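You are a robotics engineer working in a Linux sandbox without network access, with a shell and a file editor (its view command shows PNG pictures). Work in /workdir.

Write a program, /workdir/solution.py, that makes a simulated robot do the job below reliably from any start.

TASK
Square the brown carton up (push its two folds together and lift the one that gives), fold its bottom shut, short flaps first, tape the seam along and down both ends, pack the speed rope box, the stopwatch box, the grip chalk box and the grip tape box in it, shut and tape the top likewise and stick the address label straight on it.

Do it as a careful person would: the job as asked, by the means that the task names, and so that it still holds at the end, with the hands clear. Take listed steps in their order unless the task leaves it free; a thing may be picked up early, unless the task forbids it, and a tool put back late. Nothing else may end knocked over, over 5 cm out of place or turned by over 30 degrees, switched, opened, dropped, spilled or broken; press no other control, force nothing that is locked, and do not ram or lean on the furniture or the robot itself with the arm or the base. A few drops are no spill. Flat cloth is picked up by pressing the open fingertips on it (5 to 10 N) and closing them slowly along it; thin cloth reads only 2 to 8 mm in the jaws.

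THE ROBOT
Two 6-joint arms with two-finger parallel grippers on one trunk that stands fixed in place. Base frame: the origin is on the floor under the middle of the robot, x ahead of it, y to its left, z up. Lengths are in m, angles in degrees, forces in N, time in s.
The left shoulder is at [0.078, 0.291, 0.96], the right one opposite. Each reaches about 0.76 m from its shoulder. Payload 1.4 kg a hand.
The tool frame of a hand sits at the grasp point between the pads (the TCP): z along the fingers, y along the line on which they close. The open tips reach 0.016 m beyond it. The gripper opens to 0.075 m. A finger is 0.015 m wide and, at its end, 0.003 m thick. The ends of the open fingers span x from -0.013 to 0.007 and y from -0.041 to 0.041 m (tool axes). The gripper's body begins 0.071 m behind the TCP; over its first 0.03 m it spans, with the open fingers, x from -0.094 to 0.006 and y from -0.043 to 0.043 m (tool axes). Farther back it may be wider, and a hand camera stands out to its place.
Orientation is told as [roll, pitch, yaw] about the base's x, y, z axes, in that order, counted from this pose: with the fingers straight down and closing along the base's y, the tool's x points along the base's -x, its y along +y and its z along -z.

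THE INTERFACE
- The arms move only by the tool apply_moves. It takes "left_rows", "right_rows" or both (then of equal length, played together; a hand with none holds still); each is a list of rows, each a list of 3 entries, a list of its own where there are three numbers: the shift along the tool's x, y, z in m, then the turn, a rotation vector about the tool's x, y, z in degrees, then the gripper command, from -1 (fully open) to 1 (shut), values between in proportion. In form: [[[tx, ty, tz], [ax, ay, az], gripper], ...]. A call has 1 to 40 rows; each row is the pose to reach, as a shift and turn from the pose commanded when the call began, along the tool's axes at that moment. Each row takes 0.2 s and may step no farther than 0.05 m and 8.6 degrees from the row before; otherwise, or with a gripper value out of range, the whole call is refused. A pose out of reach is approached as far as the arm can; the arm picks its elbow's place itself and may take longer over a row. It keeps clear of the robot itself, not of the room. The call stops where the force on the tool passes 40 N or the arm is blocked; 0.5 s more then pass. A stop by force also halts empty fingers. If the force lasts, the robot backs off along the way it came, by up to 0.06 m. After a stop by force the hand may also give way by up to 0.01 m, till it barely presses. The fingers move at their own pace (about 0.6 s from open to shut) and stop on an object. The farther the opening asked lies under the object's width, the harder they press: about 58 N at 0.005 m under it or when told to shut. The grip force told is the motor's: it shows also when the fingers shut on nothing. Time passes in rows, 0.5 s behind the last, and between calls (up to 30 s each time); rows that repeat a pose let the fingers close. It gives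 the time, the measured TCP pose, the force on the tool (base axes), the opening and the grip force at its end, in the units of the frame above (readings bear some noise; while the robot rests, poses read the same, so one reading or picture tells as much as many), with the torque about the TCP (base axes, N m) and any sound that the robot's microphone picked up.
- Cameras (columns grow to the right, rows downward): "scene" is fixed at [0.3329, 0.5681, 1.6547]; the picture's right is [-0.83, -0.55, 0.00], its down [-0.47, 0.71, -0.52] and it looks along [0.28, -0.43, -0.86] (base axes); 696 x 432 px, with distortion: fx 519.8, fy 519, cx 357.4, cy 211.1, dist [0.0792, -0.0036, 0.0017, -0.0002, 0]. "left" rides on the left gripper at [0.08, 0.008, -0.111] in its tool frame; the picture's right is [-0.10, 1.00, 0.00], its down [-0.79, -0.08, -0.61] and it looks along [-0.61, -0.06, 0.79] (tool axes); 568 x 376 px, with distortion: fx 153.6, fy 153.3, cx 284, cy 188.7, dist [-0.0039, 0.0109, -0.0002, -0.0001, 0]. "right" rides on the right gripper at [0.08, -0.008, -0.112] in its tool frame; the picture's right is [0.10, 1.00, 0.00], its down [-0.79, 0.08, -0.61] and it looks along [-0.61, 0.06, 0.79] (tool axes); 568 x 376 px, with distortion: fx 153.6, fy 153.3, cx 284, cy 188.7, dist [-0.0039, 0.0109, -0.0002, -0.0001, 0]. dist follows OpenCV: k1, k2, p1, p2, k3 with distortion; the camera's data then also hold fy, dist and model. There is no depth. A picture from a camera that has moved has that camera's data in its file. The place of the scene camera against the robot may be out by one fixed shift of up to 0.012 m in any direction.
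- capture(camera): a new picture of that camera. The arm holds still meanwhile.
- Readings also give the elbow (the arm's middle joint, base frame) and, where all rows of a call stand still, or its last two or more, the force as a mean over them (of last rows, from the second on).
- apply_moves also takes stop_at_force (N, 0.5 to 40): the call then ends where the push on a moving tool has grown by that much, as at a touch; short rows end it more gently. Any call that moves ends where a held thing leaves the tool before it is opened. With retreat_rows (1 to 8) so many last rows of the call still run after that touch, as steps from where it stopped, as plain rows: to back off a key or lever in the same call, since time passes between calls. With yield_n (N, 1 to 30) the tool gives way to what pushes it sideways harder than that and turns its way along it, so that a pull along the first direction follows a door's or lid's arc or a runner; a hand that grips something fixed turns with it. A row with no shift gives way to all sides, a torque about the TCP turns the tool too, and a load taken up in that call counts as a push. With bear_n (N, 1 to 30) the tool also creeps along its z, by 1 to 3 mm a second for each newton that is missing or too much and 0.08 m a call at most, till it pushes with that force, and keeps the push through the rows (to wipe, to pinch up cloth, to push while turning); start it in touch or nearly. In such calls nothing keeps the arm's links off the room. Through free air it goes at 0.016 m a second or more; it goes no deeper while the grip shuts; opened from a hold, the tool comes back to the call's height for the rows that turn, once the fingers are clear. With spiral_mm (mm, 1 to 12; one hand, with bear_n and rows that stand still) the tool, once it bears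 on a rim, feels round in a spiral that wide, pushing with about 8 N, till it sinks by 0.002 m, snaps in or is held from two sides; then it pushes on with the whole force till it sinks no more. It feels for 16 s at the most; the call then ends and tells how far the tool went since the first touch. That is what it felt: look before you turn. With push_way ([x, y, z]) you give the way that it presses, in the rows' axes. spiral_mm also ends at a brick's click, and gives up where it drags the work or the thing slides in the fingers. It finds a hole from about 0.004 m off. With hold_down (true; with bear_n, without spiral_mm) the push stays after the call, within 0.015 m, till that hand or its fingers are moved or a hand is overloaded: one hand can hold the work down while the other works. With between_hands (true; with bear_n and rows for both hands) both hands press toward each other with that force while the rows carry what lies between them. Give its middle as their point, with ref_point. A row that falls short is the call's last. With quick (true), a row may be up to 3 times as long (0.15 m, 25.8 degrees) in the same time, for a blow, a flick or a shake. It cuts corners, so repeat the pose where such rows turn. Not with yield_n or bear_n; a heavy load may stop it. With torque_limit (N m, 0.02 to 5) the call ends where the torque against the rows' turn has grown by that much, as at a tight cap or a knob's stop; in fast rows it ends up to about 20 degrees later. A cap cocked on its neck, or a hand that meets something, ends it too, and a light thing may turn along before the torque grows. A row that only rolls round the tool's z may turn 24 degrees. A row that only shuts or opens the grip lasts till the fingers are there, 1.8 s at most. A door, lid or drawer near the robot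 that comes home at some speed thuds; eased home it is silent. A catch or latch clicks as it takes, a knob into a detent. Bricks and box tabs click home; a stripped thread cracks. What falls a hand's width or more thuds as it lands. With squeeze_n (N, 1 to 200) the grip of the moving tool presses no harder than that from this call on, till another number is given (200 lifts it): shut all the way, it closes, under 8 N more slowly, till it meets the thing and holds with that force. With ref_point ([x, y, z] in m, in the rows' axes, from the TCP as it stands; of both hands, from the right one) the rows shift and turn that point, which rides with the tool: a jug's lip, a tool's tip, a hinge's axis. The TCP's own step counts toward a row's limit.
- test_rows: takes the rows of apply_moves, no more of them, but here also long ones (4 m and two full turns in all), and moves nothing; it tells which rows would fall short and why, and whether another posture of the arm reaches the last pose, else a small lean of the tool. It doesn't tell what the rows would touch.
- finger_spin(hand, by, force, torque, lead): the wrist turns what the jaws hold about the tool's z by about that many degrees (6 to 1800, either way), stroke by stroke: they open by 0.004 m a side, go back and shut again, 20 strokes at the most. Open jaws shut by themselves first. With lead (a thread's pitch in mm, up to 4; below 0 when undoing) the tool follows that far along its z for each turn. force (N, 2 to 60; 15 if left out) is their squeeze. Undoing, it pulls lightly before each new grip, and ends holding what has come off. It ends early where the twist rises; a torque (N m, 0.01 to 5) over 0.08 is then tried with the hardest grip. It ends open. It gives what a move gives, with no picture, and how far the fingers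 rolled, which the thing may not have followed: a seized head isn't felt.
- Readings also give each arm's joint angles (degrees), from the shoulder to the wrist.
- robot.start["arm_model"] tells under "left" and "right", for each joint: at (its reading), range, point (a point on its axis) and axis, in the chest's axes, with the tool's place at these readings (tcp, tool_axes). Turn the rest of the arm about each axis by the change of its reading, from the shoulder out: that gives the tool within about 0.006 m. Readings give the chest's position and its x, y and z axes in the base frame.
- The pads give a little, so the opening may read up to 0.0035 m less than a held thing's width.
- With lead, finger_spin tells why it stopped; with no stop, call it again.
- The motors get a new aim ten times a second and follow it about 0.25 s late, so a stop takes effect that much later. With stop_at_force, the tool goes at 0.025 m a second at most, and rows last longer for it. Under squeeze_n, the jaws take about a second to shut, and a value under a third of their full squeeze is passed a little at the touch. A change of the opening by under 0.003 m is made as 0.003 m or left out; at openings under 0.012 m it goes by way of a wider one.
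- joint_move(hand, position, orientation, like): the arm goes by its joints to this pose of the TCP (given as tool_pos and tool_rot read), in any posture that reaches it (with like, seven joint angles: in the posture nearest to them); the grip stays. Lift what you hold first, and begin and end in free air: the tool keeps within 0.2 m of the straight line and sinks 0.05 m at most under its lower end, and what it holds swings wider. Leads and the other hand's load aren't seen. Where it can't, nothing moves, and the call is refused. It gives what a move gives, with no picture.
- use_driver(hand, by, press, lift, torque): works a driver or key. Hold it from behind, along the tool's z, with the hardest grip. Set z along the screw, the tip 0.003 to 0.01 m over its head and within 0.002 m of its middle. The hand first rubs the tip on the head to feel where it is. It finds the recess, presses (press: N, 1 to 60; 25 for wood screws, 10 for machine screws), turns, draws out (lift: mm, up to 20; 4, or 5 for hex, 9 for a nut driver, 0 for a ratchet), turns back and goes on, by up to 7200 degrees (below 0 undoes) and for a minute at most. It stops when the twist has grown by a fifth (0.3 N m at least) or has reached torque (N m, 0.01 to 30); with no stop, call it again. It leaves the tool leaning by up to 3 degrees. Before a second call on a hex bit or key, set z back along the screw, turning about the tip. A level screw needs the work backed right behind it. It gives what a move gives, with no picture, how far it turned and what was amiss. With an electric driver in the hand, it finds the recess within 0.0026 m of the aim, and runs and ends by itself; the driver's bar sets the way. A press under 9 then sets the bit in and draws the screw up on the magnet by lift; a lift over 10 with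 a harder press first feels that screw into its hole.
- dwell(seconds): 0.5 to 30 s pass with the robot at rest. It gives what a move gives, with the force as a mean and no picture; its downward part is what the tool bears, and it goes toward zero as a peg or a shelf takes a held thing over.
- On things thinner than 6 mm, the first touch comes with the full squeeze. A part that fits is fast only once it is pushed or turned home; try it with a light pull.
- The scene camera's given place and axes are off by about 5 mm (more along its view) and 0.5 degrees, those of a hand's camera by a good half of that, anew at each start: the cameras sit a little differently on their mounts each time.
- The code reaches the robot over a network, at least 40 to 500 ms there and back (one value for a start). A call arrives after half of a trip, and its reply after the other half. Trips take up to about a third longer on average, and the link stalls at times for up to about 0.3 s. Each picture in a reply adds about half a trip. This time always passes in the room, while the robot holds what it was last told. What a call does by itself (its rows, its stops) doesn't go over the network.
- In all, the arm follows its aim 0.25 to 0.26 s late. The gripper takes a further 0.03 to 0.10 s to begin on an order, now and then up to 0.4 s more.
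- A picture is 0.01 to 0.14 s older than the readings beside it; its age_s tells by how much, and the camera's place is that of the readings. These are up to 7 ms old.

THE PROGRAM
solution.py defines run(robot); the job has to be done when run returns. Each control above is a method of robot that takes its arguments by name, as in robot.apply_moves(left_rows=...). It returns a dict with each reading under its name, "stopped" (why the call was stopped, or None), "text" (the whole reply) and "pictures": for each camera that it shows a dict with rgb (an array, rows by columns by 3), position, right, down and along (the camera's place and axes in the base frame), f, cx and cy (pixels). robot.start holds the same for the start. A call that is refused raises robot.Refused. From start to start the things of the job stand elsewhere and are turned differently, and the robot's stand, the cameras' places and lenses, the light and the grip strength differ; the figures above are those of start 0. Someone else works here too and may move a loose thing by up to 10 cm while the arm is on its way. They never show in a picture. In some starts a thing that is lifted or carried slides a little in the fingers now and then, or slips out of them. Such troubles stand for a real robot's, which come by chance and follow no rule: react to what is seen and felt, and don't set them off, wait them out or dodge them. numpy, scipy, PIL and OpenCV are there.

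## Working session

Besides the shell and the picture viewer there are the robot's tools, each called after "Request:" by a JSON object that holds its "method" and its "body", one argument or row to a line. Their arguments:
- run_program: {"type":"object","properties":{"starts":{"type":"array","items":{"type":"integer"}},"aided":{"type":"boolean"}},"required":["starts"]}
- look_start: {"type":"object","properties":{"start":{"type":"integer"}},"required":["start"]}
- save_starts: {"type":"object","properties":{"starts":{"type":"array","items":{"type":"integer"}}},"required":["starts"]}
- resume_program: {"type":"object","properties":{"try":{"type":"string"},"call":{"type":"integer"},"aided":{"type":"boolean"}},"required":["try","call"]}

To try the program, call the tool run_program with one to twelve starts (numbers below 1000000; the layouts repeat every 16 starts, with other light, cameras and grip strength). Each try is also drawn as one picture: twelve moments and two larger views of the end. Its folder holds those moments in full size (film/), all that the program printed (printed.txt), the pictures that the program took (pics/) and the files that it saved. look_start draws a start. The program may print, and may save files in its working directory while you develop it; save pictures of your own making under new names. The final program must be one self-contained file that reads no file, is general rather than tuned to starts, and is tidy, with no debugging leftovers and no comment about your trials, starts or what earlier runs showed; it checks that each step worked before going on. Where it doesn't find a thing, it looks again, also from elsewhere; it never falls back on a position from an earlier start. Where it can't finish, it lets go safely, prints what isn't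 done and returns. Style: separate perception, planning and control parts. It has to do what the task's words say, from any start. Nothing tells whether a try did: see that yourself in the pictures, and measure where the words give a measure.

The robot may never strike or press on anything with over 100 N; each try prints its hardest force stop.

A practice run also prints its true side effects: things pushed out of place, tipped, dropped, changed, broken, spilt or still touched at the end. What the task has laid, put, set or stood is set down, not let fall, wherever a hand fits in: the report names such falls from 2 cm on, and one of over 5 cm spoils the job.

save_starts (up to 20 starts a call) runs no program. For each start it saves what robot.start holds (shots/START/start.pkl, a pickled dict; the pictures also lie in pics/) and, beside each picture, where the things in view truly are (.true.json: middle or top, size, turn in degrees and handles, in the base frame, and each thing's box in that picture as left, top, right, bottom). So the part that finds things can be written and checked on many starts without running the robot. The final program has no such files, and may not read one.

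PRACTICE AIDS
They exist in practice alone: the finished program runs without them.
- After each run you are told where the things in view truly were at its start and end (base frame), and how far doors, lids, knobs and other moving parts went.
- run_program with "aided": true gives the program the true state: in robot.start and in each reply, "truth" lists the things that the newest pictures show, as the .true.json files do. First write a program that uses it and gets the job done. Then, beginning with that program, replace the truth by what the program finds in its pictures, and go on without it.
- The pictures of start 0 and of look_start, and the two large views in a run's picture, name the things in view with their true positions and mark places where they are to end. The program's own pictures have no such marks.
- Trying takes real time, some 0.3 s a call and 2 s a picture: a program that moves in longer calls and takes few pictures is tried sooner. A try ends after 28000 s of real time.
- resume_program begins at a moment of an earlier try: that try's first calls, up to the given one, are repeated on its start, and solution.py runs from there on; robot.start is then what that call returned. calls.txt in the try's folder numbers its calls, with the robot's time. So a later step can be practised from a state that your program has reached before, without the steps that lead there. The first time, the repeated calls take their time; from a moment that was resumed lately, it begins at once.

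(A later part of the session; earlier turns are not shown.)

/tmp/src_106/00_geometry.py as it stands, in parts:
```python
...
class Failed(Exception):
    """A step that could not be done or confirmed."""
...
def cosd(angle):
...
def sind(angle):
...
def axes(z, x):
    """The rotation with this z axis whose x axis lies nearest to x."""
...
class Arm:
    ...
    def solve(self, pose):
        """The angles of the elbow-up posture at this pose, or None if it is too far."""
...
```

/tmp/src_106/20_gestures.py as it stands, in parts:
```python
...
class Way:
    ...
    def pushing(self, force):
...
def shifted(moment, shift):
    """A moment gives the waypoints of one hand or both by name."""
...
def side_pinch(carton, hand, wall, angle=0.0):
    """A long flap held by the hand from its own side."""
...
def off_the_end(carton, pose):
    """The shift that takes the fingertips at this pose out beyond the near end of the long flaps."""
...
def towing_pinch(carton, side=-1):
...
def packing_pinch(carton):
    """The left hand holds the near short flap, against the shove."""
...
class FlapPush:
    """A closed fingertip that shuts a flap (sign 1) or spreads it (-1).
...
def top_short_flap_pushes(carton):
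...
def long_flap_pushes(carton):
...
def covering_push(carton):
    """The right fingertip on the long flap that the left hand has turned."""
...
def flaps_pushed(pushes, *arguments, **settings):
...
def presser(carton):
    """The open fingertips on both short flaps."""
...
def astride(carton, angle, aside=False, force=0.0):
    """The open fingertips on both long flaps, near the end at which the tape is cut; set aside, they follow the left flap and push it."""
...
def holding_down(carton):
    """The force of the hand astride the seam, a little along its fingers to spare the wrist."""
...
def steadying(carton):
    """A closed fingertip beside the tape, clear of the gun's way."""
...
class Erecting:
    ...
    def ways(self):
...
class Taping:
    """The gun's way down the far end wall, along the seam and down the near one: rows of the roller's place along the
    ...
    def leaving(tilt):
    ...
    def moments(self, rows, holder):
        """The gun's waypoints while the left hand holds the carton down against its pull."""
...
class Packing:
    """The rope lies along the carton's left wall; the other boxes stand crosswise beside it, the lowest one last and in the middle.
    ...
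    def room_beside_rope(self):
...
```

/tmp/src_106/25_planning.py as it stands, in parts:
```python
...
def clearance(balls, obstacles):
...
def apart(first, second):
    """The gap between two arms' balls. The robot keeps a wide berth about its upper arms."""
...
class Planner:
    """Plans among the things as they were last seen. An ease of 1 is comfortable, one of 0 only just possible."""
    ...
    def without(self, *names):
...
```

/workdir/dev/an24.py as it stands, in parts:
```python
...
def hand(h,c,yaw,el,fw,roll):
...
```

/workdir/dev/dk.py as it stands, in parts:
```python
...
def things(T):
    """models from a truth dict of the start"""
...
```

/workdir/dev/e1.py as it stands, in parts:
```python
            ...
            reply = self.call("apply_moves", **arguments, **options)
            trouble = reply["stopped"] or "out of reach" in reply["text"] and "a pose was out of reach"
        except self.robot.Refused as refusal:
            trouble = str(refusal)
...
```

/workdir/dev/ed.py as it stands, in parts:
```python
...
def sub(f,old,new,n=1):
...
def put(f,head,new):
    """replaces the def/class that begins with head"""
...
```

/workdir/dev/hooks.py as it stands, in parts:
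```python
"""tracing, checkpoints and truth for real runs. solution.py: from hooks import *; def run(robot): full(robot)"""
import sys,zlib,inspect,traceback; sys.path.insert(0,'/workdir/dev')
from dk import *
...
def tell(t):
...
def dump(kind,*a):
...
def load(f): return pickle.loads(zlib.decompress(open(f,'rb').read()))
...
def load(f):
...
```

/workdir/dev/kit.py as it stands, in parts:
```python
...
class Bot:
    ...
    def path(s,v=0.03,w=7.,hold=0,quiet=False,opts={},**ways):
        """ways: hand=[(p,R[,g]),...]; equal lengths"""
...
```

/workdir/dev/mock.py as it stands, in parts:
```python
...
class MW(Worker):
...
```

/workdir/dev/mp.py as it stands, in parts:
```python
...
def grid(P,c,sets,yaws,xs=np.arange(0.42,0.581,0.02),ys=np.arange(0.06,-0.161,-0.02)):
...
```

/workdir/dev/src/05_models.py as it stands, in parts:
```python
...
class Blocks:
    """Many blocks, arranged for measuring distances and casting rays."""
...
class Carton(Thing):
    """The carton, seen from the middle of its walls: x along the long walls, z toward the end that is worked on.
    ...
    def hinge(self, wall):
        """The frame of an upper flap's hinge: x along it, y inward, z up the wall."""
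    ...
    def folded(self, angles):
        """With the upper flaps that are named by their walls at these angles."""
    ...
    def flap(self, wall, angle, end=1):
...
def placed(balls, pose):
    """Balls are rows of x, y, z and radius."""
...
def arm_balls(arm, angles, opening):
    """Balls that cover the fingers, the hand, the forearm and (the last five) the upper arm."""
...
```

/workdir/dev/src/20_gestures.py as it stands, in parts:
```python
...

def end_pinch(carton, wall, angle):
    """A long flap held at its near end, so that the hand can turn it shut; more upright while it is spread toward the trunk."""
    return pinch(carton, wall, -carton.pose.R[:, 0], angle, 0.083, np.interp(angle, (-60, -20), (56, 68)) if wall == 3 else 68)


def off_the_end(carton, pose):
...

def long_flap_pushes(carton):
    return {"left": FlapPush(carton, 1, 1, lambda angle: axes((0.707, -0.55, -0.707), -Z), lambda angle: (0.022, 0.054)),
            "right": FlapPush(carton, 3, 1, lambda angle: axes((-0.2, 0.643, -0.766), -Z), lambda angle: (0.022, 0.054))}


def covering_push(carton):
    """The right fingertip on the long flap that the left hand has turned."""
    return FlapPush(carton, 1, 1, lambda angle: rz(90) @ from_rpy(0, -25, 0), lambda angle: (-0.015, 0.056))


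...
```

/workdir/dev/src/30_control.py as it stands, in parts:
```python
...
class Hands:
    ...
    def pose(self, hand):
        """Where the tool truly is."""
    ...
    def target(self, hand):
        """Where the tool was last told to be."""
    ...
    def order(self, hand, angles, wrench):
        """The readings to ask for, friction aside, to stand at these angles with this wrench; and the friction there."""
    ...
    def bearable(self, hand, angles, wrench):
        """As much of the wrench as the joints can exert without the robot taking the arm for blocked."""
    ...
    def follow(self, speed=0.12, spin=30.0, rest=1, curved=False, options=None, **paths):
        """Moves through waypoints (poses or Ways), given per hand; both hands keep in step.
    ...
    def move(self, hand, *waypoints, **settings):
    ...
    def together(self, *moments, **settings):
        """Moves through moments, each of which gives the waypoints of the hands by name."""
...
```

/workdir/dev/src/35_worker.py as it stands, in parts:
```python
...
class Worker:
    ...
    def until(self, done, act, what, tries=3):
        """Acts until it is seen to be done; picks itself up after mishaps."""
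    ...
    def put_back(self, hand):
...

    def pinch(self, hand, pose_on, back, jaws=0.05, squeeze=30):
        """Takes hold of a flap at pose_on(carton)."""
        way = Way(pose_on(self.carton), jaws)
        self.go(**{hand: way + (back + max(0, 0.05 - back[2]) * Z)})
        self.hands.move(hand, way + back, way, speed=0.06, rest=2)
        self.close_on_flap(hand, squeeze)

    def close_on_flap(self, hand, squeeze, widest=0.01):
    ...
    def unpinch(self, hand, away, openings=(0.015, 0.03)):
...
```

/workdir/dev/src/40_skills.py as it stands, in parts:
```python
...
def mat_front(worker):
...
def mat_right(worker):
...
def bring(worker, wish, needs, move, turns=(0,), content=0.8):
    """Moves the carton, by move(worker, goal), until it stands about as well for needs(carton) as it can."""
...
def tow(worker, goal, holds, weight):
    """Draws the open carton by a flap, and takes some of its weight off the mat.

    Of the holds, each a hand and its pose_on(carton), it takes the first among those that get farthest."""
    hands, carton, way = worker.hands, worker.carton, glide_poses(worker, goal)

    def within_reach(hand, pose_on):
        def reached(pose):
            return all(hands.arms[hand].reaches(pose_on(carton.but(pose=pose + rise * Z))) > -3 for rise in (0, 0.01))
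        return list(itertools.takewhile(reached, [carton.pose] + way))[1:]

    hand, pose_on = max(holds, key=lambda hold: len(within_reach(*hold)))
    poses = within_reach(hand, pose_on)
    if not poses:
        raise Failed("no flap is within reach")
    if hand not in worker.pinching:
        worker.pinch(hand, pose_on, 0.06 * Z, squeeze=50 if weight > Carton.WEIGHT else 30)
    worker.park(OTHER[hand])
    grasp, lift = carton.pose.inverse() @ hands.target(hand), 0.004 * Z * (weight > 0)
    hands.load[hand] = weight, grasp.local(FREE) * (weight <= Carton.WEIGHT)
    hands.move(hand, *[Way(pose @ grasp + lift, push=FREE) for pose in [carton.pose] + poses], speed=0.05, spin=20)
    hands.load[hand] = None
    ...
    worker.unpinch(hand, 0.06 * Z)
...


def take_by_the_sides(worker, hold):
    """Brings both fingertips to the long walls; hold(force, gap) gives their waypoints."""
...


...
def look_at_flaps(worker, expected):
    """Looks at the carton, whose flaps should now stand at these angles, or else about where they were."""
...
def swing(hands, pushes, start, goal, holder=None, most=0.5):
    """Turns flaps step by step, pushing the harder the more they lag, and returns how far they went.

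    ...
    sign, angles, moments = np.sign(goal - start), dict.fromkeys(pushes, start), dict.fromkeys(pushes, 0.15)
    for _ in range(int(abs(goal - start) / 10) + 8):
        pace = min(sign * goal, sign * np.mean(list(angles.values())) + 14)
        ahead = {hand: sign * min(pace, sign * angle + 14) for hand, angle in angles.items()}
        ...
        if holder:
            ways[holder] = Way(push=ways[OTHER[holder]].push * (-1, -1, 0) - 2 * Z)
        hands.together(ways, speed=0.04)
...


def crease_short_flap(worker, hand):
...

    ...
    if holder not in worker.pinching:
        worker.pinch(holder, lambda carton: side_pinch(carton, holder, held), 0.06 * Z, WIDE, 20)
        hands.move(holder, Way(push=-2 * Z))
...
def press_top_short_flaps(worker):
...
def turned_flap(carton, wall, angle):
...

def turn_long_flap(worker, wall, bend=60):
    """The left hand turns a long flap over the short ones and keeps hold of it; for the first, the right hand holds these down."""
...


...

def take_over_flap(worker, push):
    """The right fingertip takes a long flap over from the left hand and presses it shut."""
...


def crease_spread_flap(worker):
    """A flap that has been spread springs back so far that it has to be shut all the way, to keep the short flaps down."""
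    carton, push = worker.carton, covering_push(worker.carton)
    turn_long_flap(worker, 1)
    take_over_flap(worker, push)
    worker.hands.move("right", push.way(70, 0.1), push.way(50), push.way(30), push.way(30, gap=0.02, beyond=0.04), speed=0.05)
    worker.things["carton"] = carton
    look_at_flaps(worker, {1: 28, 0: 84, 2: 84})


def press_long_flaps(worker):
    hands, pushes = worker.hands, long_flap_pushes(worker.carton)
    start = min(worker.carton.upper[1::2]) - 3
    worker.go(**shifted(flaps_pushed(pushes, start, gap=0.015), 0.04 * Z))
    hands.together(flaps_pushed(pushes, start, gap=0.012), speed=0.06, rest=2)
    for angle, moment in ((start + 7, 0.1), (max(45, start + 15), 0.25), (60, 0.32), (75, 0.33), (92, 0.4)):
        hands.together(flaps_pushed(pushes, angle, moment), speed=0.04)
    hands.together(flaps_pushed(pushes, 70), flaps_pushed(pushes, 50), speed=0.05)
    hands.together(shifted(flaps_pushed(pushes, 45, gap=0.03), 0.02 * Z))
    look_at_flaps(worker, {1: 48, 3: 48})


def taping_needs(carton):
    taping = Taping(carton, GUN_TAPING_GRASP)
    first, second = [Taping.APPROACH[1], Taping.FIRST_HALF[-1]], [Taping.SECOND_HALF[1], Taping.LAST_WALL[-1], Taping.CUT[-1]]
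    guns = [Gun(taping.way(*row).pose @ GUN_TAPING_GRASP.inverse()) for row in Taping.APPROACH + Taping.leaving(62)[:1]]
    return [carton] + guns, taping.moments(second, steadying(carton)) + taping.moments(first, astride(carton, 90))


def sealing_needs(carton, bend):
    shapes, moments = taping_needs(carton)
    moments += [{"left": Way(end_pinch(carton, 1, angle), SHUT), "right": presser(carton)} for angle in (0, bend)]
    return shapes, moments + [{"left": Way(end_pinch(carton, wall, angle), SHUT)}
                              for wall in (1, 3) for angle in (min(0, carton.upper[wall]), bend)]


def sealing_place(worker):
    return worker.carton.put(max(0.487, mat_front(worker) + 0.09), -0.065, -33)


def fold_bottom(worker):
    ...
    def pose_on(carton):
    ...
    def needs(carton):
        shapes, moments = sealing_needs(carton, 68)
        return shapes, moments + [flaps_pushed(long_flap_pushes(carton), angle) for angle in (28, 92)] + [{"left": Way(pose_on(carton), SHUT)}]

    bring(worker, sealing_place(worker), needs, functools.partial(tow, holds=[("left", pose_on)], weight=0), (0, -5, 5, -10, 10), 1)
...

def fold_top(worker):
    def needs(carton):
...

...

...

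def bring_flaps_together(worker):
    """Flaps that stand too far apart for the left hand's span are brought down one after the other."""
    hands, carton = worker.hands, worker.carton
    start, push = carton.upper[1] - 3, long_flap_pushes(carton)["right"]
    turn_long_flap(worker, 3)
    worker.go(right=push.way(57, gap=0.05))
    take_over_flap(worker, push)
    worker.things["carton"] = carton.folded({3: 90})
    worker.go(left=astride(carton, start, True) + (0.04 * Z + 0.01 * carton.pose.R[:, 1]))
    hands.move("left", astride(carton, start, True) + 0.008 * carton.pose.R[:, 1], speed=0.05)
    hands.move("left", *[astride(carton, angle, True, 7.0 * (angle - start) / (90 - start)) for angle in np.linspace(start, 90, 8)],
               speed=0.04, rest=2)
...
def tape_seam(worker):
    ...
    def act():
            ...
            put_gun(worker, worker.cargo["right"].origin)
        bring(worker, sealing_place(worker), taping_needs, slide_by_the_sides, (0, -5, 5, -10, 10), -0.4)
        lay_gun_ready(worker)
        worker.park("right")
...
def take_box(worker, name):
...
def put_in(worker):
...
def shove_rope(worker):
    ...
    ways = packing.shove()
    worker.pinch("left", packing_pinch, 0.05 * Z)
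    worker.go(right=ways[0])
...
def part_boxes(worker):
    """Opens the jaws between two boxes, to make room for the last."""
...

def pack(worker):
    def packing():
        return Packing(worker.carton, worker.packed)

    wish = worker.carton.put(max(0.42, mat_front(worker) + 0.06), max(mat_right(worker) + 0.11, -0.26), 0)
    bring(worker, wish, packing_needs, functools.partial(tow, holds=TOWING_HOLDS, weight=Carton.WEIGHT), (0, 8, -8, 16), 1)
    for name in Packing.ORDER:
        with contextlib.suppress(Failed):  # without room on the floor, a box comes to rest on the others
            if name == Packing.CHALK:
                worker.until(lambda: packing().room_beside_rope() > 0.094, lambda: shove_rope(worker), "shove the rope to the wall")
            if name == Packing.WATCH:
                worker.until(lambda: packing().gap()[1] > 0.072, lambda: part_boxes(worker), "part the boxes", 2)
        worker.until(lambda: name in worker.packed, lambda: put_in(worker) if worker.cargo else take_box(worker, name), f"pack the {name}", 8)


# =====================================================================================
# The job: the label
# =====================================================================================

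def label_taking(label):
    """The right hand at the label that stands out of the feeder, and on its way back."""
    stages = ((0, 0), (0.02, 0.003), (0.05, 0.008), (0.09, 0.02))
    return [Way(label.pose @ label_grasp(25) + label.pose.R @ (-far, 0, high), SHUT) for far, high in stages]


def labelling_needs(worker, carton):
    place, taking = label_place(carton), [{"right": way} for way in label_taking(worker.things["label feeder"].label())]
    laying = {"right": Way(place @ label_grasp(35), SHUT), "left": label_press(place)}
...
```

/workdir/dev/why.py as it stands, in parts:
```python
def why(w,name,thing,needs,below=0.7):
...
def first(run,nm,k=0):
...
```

Request:
{"method": "run_program", "body": {
  "starts": [0],
  "aided": true
}}

```text
start 0: the program ran to its end; ended at 11 s after 5 calls; force stops 0; side effects: none; picture: runs/108_start0/film.png
truly, at the start (base frame, m): brown carton middle [0.466, 0.002, 0.724], turned -81.0 degrees; speed rope box middle [0.679, 0.26, 0.738], turned -22.0 degrees; brown carton inside top [0.424, -0.004, 0.8], turned -81.0 degrees; stopwatch box middle [0.445, 0.216, 0.734], turned -116.0 degrees; grip chalk box middle [0.757, 0.123, 0.738], turned -25.0 degrees; grip tape box middle [0.513, 0.374, 0.737], turned 161.0 degrees; address label middle [0.783, -0.256, 0.795], turned -75.0 degrees; brown carton back bottom flap middle [0.403, -0.159, 0.733], turned to 0.0 degrees (shut 90.0, open 0.0); brown carton front bottom flap middle [0.381, -0.011, 0.724], turned to 0.0 degrees (shut 90.0, open 0.0); brown carton left bottom flap middle [0.381, 0.014, 0.73], turned to 0.0 degrees (shut 90.0, open 0.0); brown carton back wall middle [0.488, -0.146, 0.733], turned to 178.0 degrees (shut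 90.0, open 0.0); brown carton left wall middle [0.462, 0.027, 0.73], turned to 2.0 degrees (shut 90.0, open 0.0); brown carton back top flap middle [0.574, -0.133, 0.733], turned to 0.0 degrees (shut 90.0, open 0.0); brown carton front top flap middle [0.551, 0.015, 0.724], turned to 0.0 degrees (shut 90.0, open 0.0); brown carton left top flap middle [0.544, 0.039, 0.73], turned to 0.0 degrees (shut 90.0, open 0.0)
truly, at the end (base frame, m): brown carton middle [0.466, 0.002, 0.724], turned -81.0 degrees; speed rope box middle [0.679, 0.26, 0.738], turned -22.0 degrees; brown carton inside top [0.424, -0.004, 0.8], turned -81.0 degrees; stopwatch box middle [0.445, 0.216, 0.734], turned -116.0 degrees; grip chalk box middle [0.757, 0.123, 0.738], turned -25.0 degrees; grip tape box middle [0.513, 0.374, 0.737], turned 161.0 degrees; address label middle [0.783, -0.256, 0.795], turned -75.0 degrees; brown carton back bottom flap middle [0.403, -0.159, 0.733], turned to 0.0 degrees (shut 90.0, open 0.0); brown carton front bottom flap middle [0.381, -0.011, 0.724], turned to 0.0 degrees (shut 90.0, open 0.0); brown carton left bottom flap middle [0.381, 0.014, 0.73], turned to 0.0 degrees (shut 90.0, open 0.0); brown carton back wall middle [0.488, -0.146, 0.733], turned to 178.0 degrees (shut 90.0, open 0.0); brown carton left wall middle [0.462, 0.027, 0.73], turned to 2.0 degrees (shut 90.0, open 0.0); brown carton back top flap middle [0.574, -0.133, 0.733], turned to 0.0 degrees (shut 90.0, open 0.0); brown carton front top flap middle [0.551, 0.015, 0.724], turned to 0.0 degrees (shut 90.0, open 0.0); brown carton left top flap middle [0.544, 0.039, 0.73], turned to 0.0 degrees (shut 90.0, open 0.0)
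truly, parts that move: brown carton back bottom flap turns from 90 (shut) to 0 (open) degrees: 0 at the start, 0 to 0 on the way, 0 at the end; brown carton front bottom flap turns from 90 (shut) to 0 (open) degrees: 0 at the start, 0 to 0 on the way, 0 at the end; brown carton left bottom flap turns from 90 (shut) to 0 (open) degrees: 0 at the start, 0 to 0 on the way, 0 at the end; brown carton back wall turns from 90 (shut) to 0 (open) degrees: 178 at the start, 178 to 178 on the way, 178 at the end; brown carton left wall turns from 90 (shut) to 0 (open) degrees: 2 at the start, 2 to 2 on the way, 2 at the end; brown carton back top flap turns from 90 (shut) to 0 (open) degrees: 0 at the start, 0 to 0 on the way, 0 at the end; brown carton front top flap turns from 90 (shut) to 0 (open) degrees: 0 at the start, 0 to 0 on the way, 0 at the end; brown carton left top flap turns from 90 (shut) to 0 (open) degrees: 0 at the start, 0 to 0 on the way, 0 at the end
start [0.2913, 0.1614, 1.005] [0.3154, -0.1025, 0.934] []
in [0.2912, 0.0265, 1.0078] [0.3154, -0.1025, 0.934] ['left hand out of reach, approached as far as the arm can: row 7 (row 7: the arm would meet the other arm; short by 0.004 m and 0.0 degrees)']
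back [0.2915, 0.2638, 1.0024] [0.3154, -0.1025, 0.934] []
far [0.4101, 0.2622, 1.0016] [0.3154, -0.1025, 0.934] ['left hand out of reach, approached as far as the arm can: row 5 (row 5: joint 4 at its end (1 is at the shoulder); short by 0.031 m and 0.0 degrees)']
back [0.1763, 0.2668, 1.0021] [0.3154, -0.1025, 0.934] []
```

```bash
cd /workdir/dev; python - <<'F'
import sys; sys.path.insert(0,'/workdir/dev')
from ed import *
sub('30_','''            shortfall = max(map(float, re.findall(r"short by ([\\d.]+) m", reply["text"])), default=0)
            trouble = reply["stopped"] or shortfall > 0.014 and "a pose was out of reach"
''','''            trouble = reply["stopped"] or "out of reach" in reply["text"] and "a pose was out of reach"
''')
F
cat > /tmp/g.py <<'F'
import sys; sys.path.insert(0,'/workdir/dev')
from hooks import *
from why import *
import glob
def gap(w,m):
    H=w.hands; B={}; B0={}
    for h,way in m.items():
        a=H.arms[h]; q=a.solve(way.pose); wr=H.bearable(h,q,np.r_[way.push,np.cross(way.pose.R@way.at,way.push)])
        o=H.order(h,q,wr)[0]; B[h]=arm_balls(Arm(h),o,0.02*(h=='right')); B0[h]=arm_balls(a,q,0.02*(h=='right'))
    l,r=B['left'],B['right']; D=np.linalg.norm(l[:,None,:3]-r[:,:3],axis=-1)-l[:,3:]-r[:,3]
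    i,j=np.unravel_index(D.argmin(),D.shape)
    return f"{apart(*B0.values())*1e3:.0f}/{apart(*B.values())*1e3:.0f}({i},{j})"
for d in sorted(glob.glob('/workdir/runs/10[56]_start*')):
    run=d.split('/')[-1]
    for k in (0,1,2):
        try: w=first(run,'run_gun_along',k)
        except Exception as e: continue
        c=w.carton; t=Taping(c,w.cargo['right'].grasp)
        print(run,k,np.round(c.pose.p[:2],3),round(c.heading),[gap(w,m) for m in t.moments(Taping.SECOND_HALF[1:]+Taping.LAST_WALL[1::2],steadying(c))], gap(w,t.moments(Taping.FIRST_HALF[-1:],astride(c,90).pushing(holding_down(c)))[0]))
F
OMP_NUM_THREADS=1 python /tmp/g.py
```

```text
105_start16 0 [ 0.482 -0.074] -28 ['107/104(36,0)', '107/99(36,0)', '95/79(37,0)', '101/78(37,7)', '98/93(26,0)'] 57/96(29,1)
105_start16 1 [ 0.492 -0.077] -39 ['53/52(37,0)', '47/48(37,0)', '32/27(38,0)', '37/21(41,17)', '46/34(40,17)'] 57/101(29,1)
105_start17 0 [ 0.453 -0.066] -30 ['101/94(36,7)', '97/85(37,0)', '86/65(39,0)', '87/76(40,1)', '91/91(26,0)'] 57/87(29,0)
105_start17 1 [ 0.491 -0.067] -40 ['41/46(37,0)', '35/39(37,0)', '18/13(39,1)', '20/13(41,17)', '31/29(40,17)'] 57/97(29,1)
105_start18 0 [ 0.477 -0.071] -29 ['105/100(36,0)', '100/94(36,0)', '88/71(37,0)', '93/75(36,7)', '97/86(26,0)'] 57/93(29,1)
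105_start18 1 [ 0.469 -0.079] -39 ['56/49(36,7)', '51/42(37,0)', '37/25(39,4)', '40/23(41,17)', '52/41(40,16)'] 57/95(29,1)
105_start19 0 [ 0.482 -0.069] -31 ['94/95(36,0)', '88/91(36,0)', '76/70(37,0)', '79/72(37,7)', '83/79(26,0)'] 57/93(29,1)
105_start19 1 [ 0.501 -0.092] -33 ['88/87(36,0)', '84/79(36,0)', '73/64(37,0)', '80/67(37,7)', '88/81(26,0)'] 57/99(29,1)
105_start21 0 [ 0.433 -0.065] -30 ['106/101(36,7)', '104/93(36,0)', '92/75(39,0)', '94/84(40,1)', '98/92(26,0)'] 57/87(29,1)
105_start21 1 [ 0.475 -0.06 ] -41 ['33/34(37,0)', '26/27(37,0)', '10/8(39,1)', '10/-4(41,17)', '22/16(41,17)'] 57/94(29,1)
105_start23 0 [ 0.433 -0.067] -30 ['102/95(36,0)', '99/89(36,0)', '87/71(39,0)', '89/79(40,1)', '93/91(26,0)'] 57/89(29,1)
105_start23 1 [ 0.489 -0.079] -41 ['42/50(37,0)', '36/46(37,0)', '19/22(38,0)', '21/14(41,17)', '30/24(40,17)'] 57/100(29,1)
105_start26 0 [ 0.481 -0.071] -29 ['102/102(36,0)', '97/96(36,0)', '85/82(37,0)', '90/82(36,7)', '94/90(26,0)'] 57/89(29,1)
106_start20 0 [ 0.494 -0.069] -30 ['99/96(36,0)', '93/92(36,0)', '81/73(37,0)', '84/74(37,7)', '90/81(26,0)'] 57/90(29,1)
106_start20 1 [ 0.508 -0.068] -36 ['59/56(36,0)', '53/49(37,0)', '39/34(37,0)', '44/30(40,17)', '53/45(40,17)'] 57/94(29,1)
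106_start24 0 [ 0.421 -0.064] -29 ['107/103(35,7)', '108/98(36,0)', '96/82(36,0)', '102/89(26,0)', '98/88(26,0)'] 57/91(29,2)
106_start24 1 [0.524 0.007] -35 ['23/17(39,17)', '15/14(37,0)', '-2/-3(38,1)', '-5/-21(40,17)', '7/-6(40,17)'] 57/97(29,3)
106_start24 2 [0.523 0.006] -34 ['25/18(39,17)', '16/15(37,0)', '-0/-2(38,1)', '-3/-19(40,17)', '9/-4(40,17)'] 57/97(29,3)
106_start25 0 [ 0.436 -0.07 ] -31 ['104/94(36,0)', '101/88(36,0)', '89/69(37,0)', '91/77(36,7)', '95/84(26,0)'] 57/91(29,2)
106_start27 0 [ 0.478 -0.067] -30 ['100/95(36,0)', '95/89(37,0)', '83/67(37,0)', '87/68(39,1)', '91/84(26,0)'] 57/93(29,1)
106_start27 1 [ 0.489 -0.077] -41 ['43/45(37,0)', '37/41(37,0)', '21/18(38,0)', '23/12(41,17)', '32/24(40,17)'] 57/99(29,1)
106_start28 0 [ 0.479 -0.099] -30 ['107/114(36,0)', '108/110(37,0)', '101/89(37,0)', '107/89(39,0)', '98/109(26,0)'] 57/97(33,2)
106_start28 1 [ 0.489 -0.11 ] -34 ['103/104(37,0)', '95/103(37,0)', '82/81(38,0)', '83/72(39,1)', '88/89(26,0)'] 57/100(33,2)
106_start28 2 [ 0.45 -0.05] -32 ['83/84(36,7)', '79/73(39,1)', '66/58(40,1)', '69/63(42,17)', '77/73(26,0)'] 57/93(29,1)
106_start29 0 [ 0.476 -0.068] -26 ['107/101(36,0)', '108/94(36,0)', '106/74(37,0)', '110/77(39,0)', '98/101(26,0)'] 57/96(33,25)
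106_start30 0 [ 0.477 -0.075] -28 ['107/109(36,0)', '108/101(36,0)', '97/80(37,0)', '103/85(37,7)', '98/101(26,0)'] 57/92(29,1)
106_start31 0 [ 0.476 -0.067] -31 ['95/87(36,0)', '90/81(37,0)', '78/59(37,0)', '81/62(39,1)', '86/73(26,0)'] 57/89(29,1)
106_start31 1 [ 0.492 -0.067] -34 ['76/67(36,7)', '73/58(37,0)', '59/38(39,1)', '65/44(41,17)', '75/58(41,17)'] 57/93(29,1)
106_start31 2 [ 0.493 -0.067] -33 ['78/70(36,7)', '76/60(37,0)', '62/40(39,1)', '68/47(41,17)', '78/61(41,17)'] 57/93(29,1)
```

```bash
cd /workdir/dev; cat > /tmp/g.py <<'F'
import sys; sys.path.insert(0,'/workdir/dev')
from mp import *
w=first('106_start29','fold_top'); P=w.planner.without('label feeder','placard'); c=w.carton
print(tell(w.things['tape gun']))
def scoop(dip,spin=0,fw=-0.2):
    def att(a):
        d=np.interp(a,(-70,0),(dip,50)); return axes((fw,cosd(d),-sind(d)),-Z)@rz(np.interp(a,(-70,0),(spin,0)))
    return lambda c: FlapPush(c,3,1,att,lambda a:(0.022,0.054))
def n(sc):
    def f(c):
        r=sc(c); l=long_flap_pushes(c)['left']
        return [c],[{'right':r.way(-90,beyond=0.035)},{'right':r.way(-90)},{'right':r.way(-50)},{'right':r.way(0)},{'right':r.way(92),'left':l.way(92)},{'left':l.way(25,gap=0.015)}]
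    return f
grid(P,c,{'50':n(scoop(50)),'38':n(scoop(38)),'30':n(scoop(30)),'tape':lambda c:taping_needs(c.folded(SHUT_FLAPS))},(-38,-30,-22))
# how far the finger's side holds the flap ahead of the tip
for dip,spin in ((50,0),(38,0),(30,0)):
    r=scoop(dip,spin)(c); out=[]
    for a in (-100,-90,-80,-70,-60,-45,-30,-15,0):
        pose=r.way(a).pose; B=placed(np.vstack([FINGER_BALLS[1:],FINGER_BALLS[1:]*(1,-1,1,1),BODY_BALLS]),pose)
        out.append((a,next(b for b in range(a,60) if clearance(B,Blocks([c.flap(3,b)]))>-0.002)))
    print(dip,out)
F
OMP_NUM_THREADS=1 python /tmp/g.py
```

```text
(0.452,-0.404,0.749) y58
yaw -38: y from 0.06 to -0.16; 50 | 38 | 30 | tape
0.58 888888888776 | 888888888776 | 8885-------- | ............
0.56 888888888887 | 888888888887 | 88882------0 | ............
0.54 888888888886 | 888888888886 | 888884-----4 | ............
0.52 888888888881 | 888888888881 | 888888521251 | ....0888-...
0.50 888888888887 | 888888888887 | 888888888887 | ....78888887
0.48 888888888888 | 888888888888 | 888888888888 | ...-55556666
0.46 998888888888 | 998888888888 | 998888888888 | ...044444444
0.44 ############ | ############ | ############ | ...122222333
0.42 ############ | ############ | ############ | ...---------
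yaw -30: y from 0.06 to -0.16; 50 | 38 | 30 | tape
0.58 788888888888 | 788888888888 | 784--------2 | ............
0.56 888888888888 | 888888888888 | 884--------1 | .488888885..
0.54 888888888888 | 888888888888 | 886--------3 | -88888888888
0.52 888888888888 | 888888888888 | 8882-------6 | -88888888888
0.50 888888888887 | 888888888887 | 888840----37 | -55555556666
0.48 888888888888 | 888888888888 | 888888312588 | -33333333333
0.46 999998888888 | 999998888888 | 999998888888 | .33333333333
0.44 ############ | ############ | ############ | .22222222222
0.42 ############ | ############ | ###########7 | .-----------
yaw -22: y from 0.06 to -0.16; 50 | 38 | 30 | tape
0.58 667777888888 | 667777888888 | 630------178 | ............
0.56 778888888888 | 778888888888 | 771-------28 | ............
0.54 888888888888 | 888888888888 | 880--------7 | ....388880..
0.52 888888888888 | 888888888888 | 880--------5 | 66666667774-
0.50 888888888888 | 888888888888 | 881-------03 | 44444444442-
0.48 888888888888 | 888888888888 | 885-------20 | 33333333330.
0.46 999999999999 | 999999999998 | 999510---15- | 33333333330.
0.44 ############ | ###########6 | #####743493- | 33333333331-
0.42 ############ | ###########4 | #########70. | ------------
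50 [(-100, -100), (-90, -58), (-80, -52), (-70, -47), (-60, -43), (-45, -39), (-30, -28), (-15, -15), (0, 0)]
38 [(-100, -69), (-90, -63), (-80, -58), (-70, -54), (-60, -49), (-45, -41), (-30, -29), (-15, -15), (0, 0)]
30 [(-100, -73), (-90, -67), (-80, -63), (-70, -59), (-60, -55), (-45, -43), (-30, -30), (-15, -15), (0, 0)]
```

```bash
cd /workdir/dev; cat > /tmp/e2.py <<'F'
import sys; sys.path.insert(0,'/workdir/dev')
from ed import *
put('20_','def end_pinch','''
def end_pinch(carton, wall, angle):
    """A long flap held at its near end, so that the hand can turn it shut."""
    return pinch(carton, wall, -carton.pose.R[:, 0], angle, 0.083, 68)
''')
put('20_','def long_flap_pushes','''
def long_flap_pushes(carton):
    def scooping(angle):
        dip = np.interp(angle, (-70, 0), (38, 50))
        return axes((-0.2, cosd(dip), -sind(dip)), -Z)

    return {"left": FlapPush(carton, 1, 1, lambda angle: axes((0.707, -0.55, -0.707), -Z), lambda angle: (0.022, 0.054)),
            "right": FlapPush(carton, 3, 1, scooping, lambda angle: (0.022, 0.054))}
''')
sub('40_','''    for _ in range(int(abs(goal - start) / 10) + 8):
''','''    holding = hands.push[holder][:3] if holder else None
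    for _ in range(int(abs(goal - start) / 10) + 8):
''')
sub('40_','''Way(push=ways[OTHER[holder]].push * (-1, -1, 0) - 2 * Z)''','''Way(push=holding - ways[OTHER[holder]].push * (1, 1, 0))''')
put('40_','def turn_long_flap','''
def spread_flap_pinching(carton, wall):
    """The left hand's pose at the end of a long flap as it stands, and from where it comes."""
    angle = carton.upper[wall]
    return end_pinch(carton, wall, angle), 0.045 * carton.hinge(wall).R @ rx(-angle) @ Z - 0.03 * carton.pose.R[:, 0] * (angle > -30)


def turn_long_flap(worker, wall, bend):
    """The left hand turns a long flap over the short ones and keeps hold of it; for the first, the right hand holds these down."""
    hands, carton, start = worker.hands, worker.carton, worker.carton.upper[wall]
    worker.pinch("left", *spread_flap_pinching(carton, wall))
    if start < -10:
        hands.move("left", *[turned_flap(carton, wall, angle) for angle in np.linspace(start, 0, 6)[1:]], spin=20, rest=2)
    if wall == 1:
        worker.things["carton"] = carton.folded({wall: max(start, 0)})
        worker.go(right=presser(carton) + 0.1 * Z)
        hands.move("right", presser(carton) + 0.03 * Z, presser(carton).pushing(-3 * Z), speed=0.06, rest=3)
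    for angles in ((5, 10, 20), (30, 40), (50, 56, bend)):
        hands.move("left", *[turned_flap(carton, wall, max(angle, start)) for angle in angles], spin=20, rest=3)
    if wall == 1:
        hands.move("right", presser(carton) + (0.02 * Z - 0.01 * carton.pose.R[:, 1]), presser(carton) + 0.08 * Z, speed=0.08)
    worker.things["carton"] = carton.folded({wall: bend})
''')
put('40_','def take_over_flap','')
put('40_','def crease_spread_flap','''
def crease_spread_flap(worker):
    """A flap that has been spread springs back so far that it has to be shut all the way, to keep the short flaps down.

    The right fingertip takes it over from the left hand."""
    hands, carton, push = worker.hands, worker.carton, covering_push(worker.carton)
    turn_long_flap(worker, 1, 60)
    hands.move("right", push.way(57, gap=0.03), push.way(57), push.way(57, 0.18), speed=0.06, rest=2)
    worker.unpinch("left", off_the_end(carton, hands.target("left")), (0.012,))
    hands.move("right", push.way(70, 0.3), push.way(80, 0.35), push.way(92, 0.48), speed=0.04, rest=2)
    hands.move("right", push.way(70, 0.1), push.way(50), push.way(30), push.way(30, gap=0.02, beyond=0.04), speed=0.05)
    worker.things["carton"] = carton
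    look_at_flaps(worker, {1: 28, 0: 84, 2: 84})


def push_flap_shut(worker, hand):
    """A fingertip presses a creased long flap shut and stays on it."""
    hands, carton, wall = worker.hands, worker.carton, 2 + SIDE[hand]
    push, start = long_flap_pushes(carton)[hand], min(carton.upper[wall], 70) - 3
    worker.go(**{hand: push.way(start, gap=0.015) + 0.04 * Z})
    hands.move(hand, push.way(start, gap=0.012), speed=0.06, rest=2)
    hands.move(hand, *[push.way(start + share * (92 - start), 0.5 * share) for share in np.linspace(0.1, 1, 6)], speed=0.04, rest=2)
    worker.things["carton"] = carton.folded({wall: 90})


def scooping(carton):
    """The right fingertip's way in under the last flap."""
    push, angle = long_flap_pushes(carton)["right"], carton.upper[3]
    return [push.way(angle - 38, beyond=0.04), push.way(angle - 38), push.way(angle - 15)]


def crease_last_flap(worker):
    """The left fingertip holds the first long flap shut, and with it the carton, while the right one brings the other up and over."""
    hands, carton, pushes = worker.hands, worker.carton, long_flap_pushes(worker.carton)
    push_flap_shut(worker, "left")
    worker.go(right=scooping(carton)[0])
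    hands.move("right", *scooping(carton)[1:], speed=0.06)
    if swing(hands, {"right": pushes["right"]}, carton.upper[3] - 15, 88, "left", 0.45)["right"] < 65:
        raise Failed("the flap did not go down")
    hands.together(flaps_pushed(pushes, 92, 0.48), speed=0.04, rest=3)
    hands.together(flaps_pushed(pushes, 70, 0.1), flaps_pushed(pushes, 50), flaps_pushed(pushes, 30), speed=0.05)
    hands.together(shifted(flaps_pushed(pushes, 28, gap=0.03), 0.02 * Z))
    worker.things["carton"] = carton
    look_at_flaps(worker, {1: 33, 3: 30})
''')
put('40_','def sealing_needs','''
def sealing_needs(carton, bend):
    shapes, moments = taping_needs(carton)
    moments += [{"left": Way(end_pinch(carton, 1, angle), SHUT), "right": presser(carton)} for angle in (0, bend)]
    return shapes, moments + [flaps_pushed(long_flap_pushes(carton), angle) for angle in (28, 92)]
''')
sub('40_','''        return shapes, moments + [flaps_pushed(long_flap_pushes(carton), angle) for angle in (28, 92)] + [{"left": Way(pose_on(carton), SHUT)}]
''','''        return shapes, moments + [{"left": Way(pose, SHUT)} for pose in (end_pinch(carton, 3, 0), end_pinch(carton, 3, 68), pose_on(carton))]
''')
put('40_','def fold_top','''
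def top_folding_needs(carton):
    shapes, moments = sealing_needs(carton, 60)
    short, (spread, back), turned = top_short_flap_pushes(carton), spread_flap_pinching(carton, 1), end_pinch(carton, 1, 60)
    moments += [flaps_pushed(short, 0, gap=0.012), flaps_pushed(short, 128), {"left": Way(spread, SHUT)}, {"left": Way(spread, 0.05) + back}]
    moments += [{"left": Way(turned) + shift, "right": covering_push(carton).way(57)} for shift in (FREE, off_the_end(carton, turned))]
    moments += [{"left": astride(carton, 25, True), "right": long_flap_pushes(carton)["right"].way(90)}]
    return shapes, moments + [{"right": way} for way in scooping(carton)[:2] + [Way(towing_pinch(carton), SHUT)]]


def fold_top(worker):
    bring(worker, sealing_place(worker), top_folding_needs, tow_upright, (0, -5, 5, -10, 10), 1)
    worker.until(lambda: min(worker.carton.upper[::2]) > 50, lambda: press_top_short_flaps(worker), "fold the short flaps")
    worker.until(lambda: worker.carton.upper[1] > 18, lambda: crease_spread_flap(worker), "fold a long flap")
    worker.until(lambda: worker.carton.upper[3] > 18, lambda: crease_last_flap(worker), "fold the last flap")
''')
put('40_','def bring_flaps_together','''
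def bring_flaps_together(worker):
    """Flaps that stand too far apart for the left hand's span are brought down one after the other."""
    hands, carton, start = worker.hands, worker.carton, min(worker.carton.upper[1], 70) - 3
    push_flap_shut(worker, "right")
    worker.go(left=astride(carton, start, True) + (0.04 * Z + 0.01 * carton.pose.R[:, 1]))
    hands.move("left", astride(carton, start, True) + 0.008 * carton.pose.R[:, 1], speed=0.05)
    hands.move("left", *[astride(carton, start + share * (90 - start), True, 7 * share) for share in np.linspace(0, 1, 8)], speed=0.04, rest=2)
    hands.follow(left=[Way(push=holding_down(carton))], right=[Way(push=FREE)], rest=2)
    hands.move("right", long_flap_pushes(carton)["right"].way(90, gap=0.05) + 0.03 * Z, speed=0.08)
''')
sub('40_','''def take_by_the_sides(''','''def tow_upright(worker, goal):
    tow(worker, goal, TOWING_HOLDS, 2 if worker.packed else Carton.WEIGHT)


def take_by_the_sides(''')
sub('40_','''        bring(worker, sealing_place(worker), taping_needs, slide_by_the_sides, (0, -5, 5, -10, 10), -0.4)
''','''        bring(worker, sealing_place(worker), taping_needs, slide_by_the_sides, (0, -5, 5, -10, 10), 0.6 if taped else 0)
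        taped.append(False)
''')
sub('40_','''-0.065, -33)''','''-0.065, -31)''')
put('40_','def pack(','''
def pack(worker):
    def packing():
        return Packing(worker.carton, worker.packed)

    def place_carton():
        wish = worker.carton.put(max(0.42, mat_front(worker) + 0.06), max(mat_right(worker) + 0.11, -0.26), 0)
        bring(worker, wish, packing_needs, tow_upright, (0, 8, -8, 16), 1)
        return worker.carton.pose

    def act():
        nonlocal place
        if max(np.divide(worker.carton.pose.gap(place), (0.035, 12))) > 1:
            if worker.cargo:
                worker.put_back(*worker.cargo)
            place = place_carton()
        put_in(worker) if worker.cargo else take_box(worker, name)

    place = place_carton()
    for name in Packing.ORDER:
        with contextlib.suppress(Failed):  # without room on the floor, a box comes to rest on the others
            if name == Packing.CHALK:
                worker.until(lambda: packing().room_beside_rope() > 0.094, lambda: shove_rope(worker), "shove the rope to the wall")
            if name == Packing.WATCH:
                worker.until(lambda: packing().gap()[1] > 0.072, lambda: part_boxes(worker), "part the boxes", 2)
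        worker.until(lambda: name in worker.packed, act, f"pack the {name}", 8)
''')
# pinch takes a pose
put('35_','def pinch','''
    def pinch(self, hand, pose, back, jaws=0.05, squeeze=30):
        """Takes hold of a flap at this pose, coming from so far back."""
        way = Way(pose, jaws)
        self.go(**{hand: way + (back + max(0, 0.05 - back[2]) * Z)})
        self.hands.move(hand, way + back, way, speed=0.06, rest=2)
        self.close_on_flap(hand, squeeze)
''')
sub('40_','worker.pinch(hand, pose_on, 0.06','worker.pinch(hand, pose_on(carton), 0.06')
sub('40_','worker.pinch(holder, lambda carton: side_pinch(carton, holder, held),','worker.pinch(holder, side_pinch(worker.carton, holder, held),')
sub('40_','worker.pinch("left", packing_pinch,','worker.pinch("left", packing_pinch(worker.carton),')
sub('40_','spread_flap_pinching','end_pinching',3)
F
python /tmp/e2.py; grep -n "worker.pinch(" src/*.py; sed -i "s/QUIET={/QUIET={'tow_upright',/" hooks.py; OMP_NUM_THREADS=1 timeout 570 python mock.py '[0,5,8,9,13]' 2>&1 | tail -30
```

```text
src/40_skills.py:82:        worker.pinch(hand, pose_on(carton), 0.06 * Z, squeeze=50 if weight > Carton.WEIGHT else 30)
src/40_skills.py:375:        worker.pinch(holder, side_pinch(worker.carton, holder, held), 0.06 * Z, WIDE, 20)
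src/40_skills.py:438:    worker.pinch("left", *end_pinching(carton, wall))
src/40_skills.py:802:    worker.pinch("left", packing_pinch(worker.carton), 0.05 * Z)
== 0 ok calls 524 rows 5828 pics 114 18s
   F:rope(0.68,0.25) F:chal(0.76,0.11) D:chal(0.76,0.11) F:chal(0.71,0.20)
   play:648 apart -17
== 5 ok calls 530 rows 5805 pics 114 54s
   Fpre:chal(0.52,0.19) bring/squa (0.42,-0.08,-96) 0.7 bring/top_ (0.47,-0.07,-41) 0.5
   play:648 apart -14
== 8 ok calls 545 rows 5904 pics 122 51s
   Fpre:rope(0.42,0.37) bring/top_ (0.52,-0.01,-31) 0.5
   play:648 apart -1
== 9 ok calls 547 rows 5923 pics 118 67s
   Fpre:chal(0.47,0.18) Fpre:tape(0.59,0.13) Fpre:stop(0.31,0.20) bring/top_ (0.49,-0.07,-41) 0.7
   play:648 apart -16
== 13 ok calls 537 rows 5856 pics 114 48s
   Fpre:tape(0.52,0.22) bring/top_ (0.50,-0.02,-31) 0.6
   
```

```bash
cd /workdir/dev; cat mock.py | head -80 | cut -c1-220
```

```text
"""dry run of the job on a kinematic stand-in for each layout: catches crashes, unreachable poses and near misses"""
import sys,io,contextlib,traceback; sys.path.insert(0,'/workdir/dev')
from dk import *
class Robot:
    class Refused(Exception): pass
    start=pickle.load(open('/workdir/shots/9/start.pkl','rb'))
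def caller():
    f=sys._getframe(2)
    while f and not f.f_code.co_filename.endswith('40_skills.py'): f=f.f_back
    return f'{f.f_code.co_name}:{f.f_lineno}' if f else '?'
class MH(Hands):
    def angles(s,h): return s.aim.get(h,HOME)
    def opening(s,h): return max(s.jaws[h],s.width[h])
    def grip(s,h,squeeze):
        f=sys._getframe(1).f_locals; s.jaws[h]=0; s.width[h]=f.get('width',0.0003 if squeeze==15 else 0.003); return s.width[h]
    def play(s,tracks,rest=1,**o):
        s.heard+=['rip']*3; w=s.w; who=caller(); s.calls+=1; s.rows+=len(list(tracks.values())[0])+rest
        ob={n:Blocks(t.hull()) for n,t in w.things.items() if t and n not in('mat','carton','address label')}; tb=w.planner.table()
        for row in zip(*tracks.values()):
            for h,(q,j,wr) in zip(tracks,row):
                s.aim[h],s.jaws[h],s.push[h]=q,j,wr
                if j>0: s.width[h]=0
            L=w.limbs(); B={h:L[h].balls() for h in HANDS}
            s.note(who,'apart',apart(*B.values())*1e3,0)
            for h in tracks:
                s.note(who,'margin '+h[0],s.arms[h].margin(s.aim[h]),1)
                s.note(who,'table '+h[0],clearance(B[h][-31:],tb)*1e3,5)
                for n,b in ob.items(): s.note(who,n.replace(' box','')+' '+h[0],clearance(B[h] if h not in w.cargo else B[h][-45:],b)*1e3,-3 if any(x in who for x in('ferry','put_in','take_','put_gun','drag_box','shove',
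    def note(s,who,what,v,lim):
        if v<lim: s.bad[who,what]=min(v,s.bad.get((who,what),99))
class MW(Worker):
    def __init__(s,k):
        super().__init__(Robot); V,arms,T,W,G=pickle.load(open(f'/workdir/dev/cal/sw{k}.pkl','rb')); o=things(T)
        H=s.hands; H.__class__=MH; H.arms.update(arms); H.w=s; H.width=dict.fromkeys(HANDS,0); H.bad={}; H.calls=H.rows=0; s.pics=0
        for n in Box.KINDS: W[n]=o[n].but(pose=G@o[n].pose)
        s.things.update(W); s.first_seen=dict(W); s.log=[]
        for v in V: s.lens[v.name]=copy.copy(v); s.lens[v.name].clear_to=np.where(v.hidden,0,9).astype(np.float32)
        for h in HANDS: H.aim[h]=PARK
    def picture(s,h):
        s.pics+=1; v=copy.copy(s.lens[h]); v.pose=s.hands.pose(h)@s.hands.arms[h].mount; return v
    def identify(s,name,guesses,*a): return guesses[0]
    def check_cargo(s,h,views): return s.cargo[h].grasp
    def sees_tape(s): s.look('carton'); return True
    def judge_inside(s,c,views,packed):
        f=sys._getframe(2).f_code.co_name; P=dict(packed)
        if f=='shove_rope': P[Packing.ROPE]=P[Packing.ROPE].varied(0,0.042,0)
        if f=='part_boxes': P[Packing.CHALK]=P[Packing.CHALK].varied(0.03,0,0); P[Packing.TAPE]=P[Packing.TAPE].varied(-0.03,0,0)
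        return {n:b.but(filled=1) for n,b in P.items()}
    def recover(s): raise RuntimeError('recover')
_station=Planner.station; _routes=Planner.routes; _holds=Planner.box_holds; LOG=[]
def station(s,name,wish,needs,*a,**k):
    r=_station(s,name,wish,needs,*a,**k); m=s.merit(name,r,needs)
    if m<0.7 and not caller().startswith('make_') or V: LOG.append(f"{caller().split(':')[0][:5]}/{getattr(needs,'__name__','crea')[:4]} {name.split()[-2] if name!='carton' else ''}({r.pose.p[0]:.2f},{r.pose.p[1]:.2f},{r
    return r
def routes(s,l,g):
    p,sl=_routes(s,l,g)
    if sl<-0.008: LOG.append(f'[slack {caller()} {sl*1e3:.0f}]')
    return p,sl
Planner.station=station; Planner.routes=routes
def _logged(n):
    f=getattr(sol,n)
    def g(w,name,spot):
        b=w.things[name].pose.p; LOG.append(f'{n[0].upper()}{"pre" if w.carton.shear<15 else ""}:{name.split()[-2][:4]}({b[0]:.2f},{b[1]:.2f})') if n!='ferry' or w.carton.shear<15 or b[0]>0.62 else 0
        return f(w,name,spot)
    sol.__dict__[n]=g
_logged('ferry'); _logged('drag_box')
V='-v' in sys.argv
if __name__=='__main__':
  for k in eval(sys.argv[1]):
    w=MW(k); t=time.time(); LOG.clear()
    try:
        for what,step in STEPS[1:]: step(w)
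        w.finish(); r='ok'
    except BaseException as e:
        c=e.__context__ or e; tb=traceback.extract_tb(c.__traceback__); r='FAIL '+repr(c)+' '+' < '.join(f'{x.name}:{x.lineno}' for x in tb[::-1][:7])
    print(f'== {k} {r} calls {w.hands.calls} rows {w.hands.rows} pics {w.pics} {time.time()-t:.0f}s'); print('  ',' '.join(LOG))
    print("  ","; ".join(f"{a} {b} {v:.0f}" for (a,b),v in w.hands.bad.items() if not b.startswith('label feeder') and not (a.split(":")[0] in ("put_gun","ferry","shove_rope","part_boxes") and v>-23 and b.split()[0] in (
```

```bash
cd /workdir/dev; cat > /tmp/g.py <<'F'
import sys; sys.path.insert(0,'/workdir/dev')
import mock
from mock import *
from why import why
for k in eval(sys.argv[1]):
    w=MW(k)
    for what,step in STEPS[1:6]: step(w)
    pickle.dump((w.things,w.hands.arms,w.packed),open(f'/tmp/top{k}.pkl','wb'))
    fold_top(w); c=w.carton; t=Taping(c,GUN_TAPING_GRASP); A_=w.hands.arms
    def ap(m): return round(1e3*apart(*[arm_balls(A_[h],A_[h].solve(x.pose),0.0) for h,x in m.items()]))
    print(k,np.round(c.pose.p[:2],3),round(c.heading),[ap(m) for m in t.moments(Taping.SECOND_HALF+Taping.LAST_WALL+Taping.CUT+Taping.leaving(62),steadying(c))],flush=True)
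F
OMP_NUM_THREADS=1 python /tmp/g.py '[0,5,9]' & OMP_NUM_THREADS=1 python /tmp/g.py '[8,13,1]'; wait
```

```text
0 [ 0.487 -0.065] -41 [106, 36, 30, 13, 12, 13, 18, 24, 24, 32, 40, 55, 45, 65]
8 [ 0.517 -0.005] -31 [104, 50, 42, 29, 27, 30, 34, 41, 44, 47, 56, 65, 56, 64]
5 [ 0.472 -0.065] -41 [99, 38, 31, 16, 14, 16, 21, 29, 31, 35, 43, 55, 45, 58]
13 [ 0.502 -0.02 ] -31 [112, 63, 56, 43, 42, 46, 50, 56, 58, 62, 70, 77, 69, 71]
1 [ 0.502 -0.065] -41 [114, 38, 29, 11, 5, 7, 9, 15, 18, 27, 38, 57, 47, 71]
9 [ 0.487 -0.065] -41 [104, 36, 31, 13, 13, 14, 19, 25, 26, 33, 40, 55, 45, 64]
```

```bash
cd /workdir/dev; cat > /tmp/g2.py <<'F'
import sys; sys.path.insert(0,'/workdir/dev')
from mp import *
class W: pass
for k in eval(sys.argv[1]):
    w=W(); T,arms,packed=pickle.load(open(f'/tmp/top{k}.pkl','rb')); w.planner=Planner(arms,T); c=T['carton']; print(k,c.upper)
    for x,y,h in ((0.487,-0.065,-31),(0.487,-0.065,-36),(0.5,-0.09,-31),(0.487,-0.065,-41)): why(w,'carton',c.put(x,y,h),top_folding_needs,0.95)
F
OMP_NUM_THREADS=1 python /tmp/g2.py '[0,1]'
```

```text
0 (0, -62, 0, -62)
   [ 0.487 -0.065  0.772] -31 merit 0.57 overhang 0.00; m1 arm[[79, 18, 144, -59, 126, -49], [17, 56, 78, 20, 34, 31]] 0.57; m14 arm[[59, 40, 137, -71, 136, -50], [27, 48, 63, 48, 77, -29]] 0.90
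   [ 0.487 -0.065  0.772] -36 merit 0.74 overhang 0.00; m1 arm[[79, 23, 136, -54, 131, -47], [17, 62, 64, 35, 32, 22]] 0.74; m14 arm[[56, 39, 141, -76, 128, -53], [27, 47, 64, 46, 79, -24]] 0.95
   [ 0.5   -0.09   0.772] -31 merit 0.75 overhang 0.00; m1 arm[[75, 15, 150, -61, 122, -50], [20, 60, 70, 21, 35, 34]] 0.75
   [ 0.487 -0.065  0.772] -41 merit 0.99 overhang 0.00
1 (0, -62, 0, -62)
   [ 0.487 -0.065  0.772] -31 merit 0.38 overhang 0.00; m1 arm[[79, 19, 145, -61, 126, -50], [17, 56, 78, 20, 34, 30]] 0.38; m14 arm[[59, 40, 138, -72, 136, -50], [27, 47, 64, 48, 77, -29]] 0.87
   [ 0.487 -0.065  0.772] -36 merit 0.58 overhang 0.00; m1 arm[[79, 24, 137, -56, 131, -49], [17, 63, 65, 35, 32, 21]] 0.58; m14 arm[[55, 40, 141, -77, 128, -53], [27, 46, 65, 46, 79, -25]] 0.92
   [ 0.5   -0.09   0.772] -31 merit 0.55 overhang 0.04; m1 arm[[75, 16, 150, -63, 122, -51], [19, 60, 71, 20, 35, 34]] 0.59
   [ 0.487 -0.065  0.772] -41 merit 0.85 overhang 0.01; m1 arm[[78, 28, 129, -51, 135, -47], [17, 71, 46, 52, 30, 12]] 0.86
```

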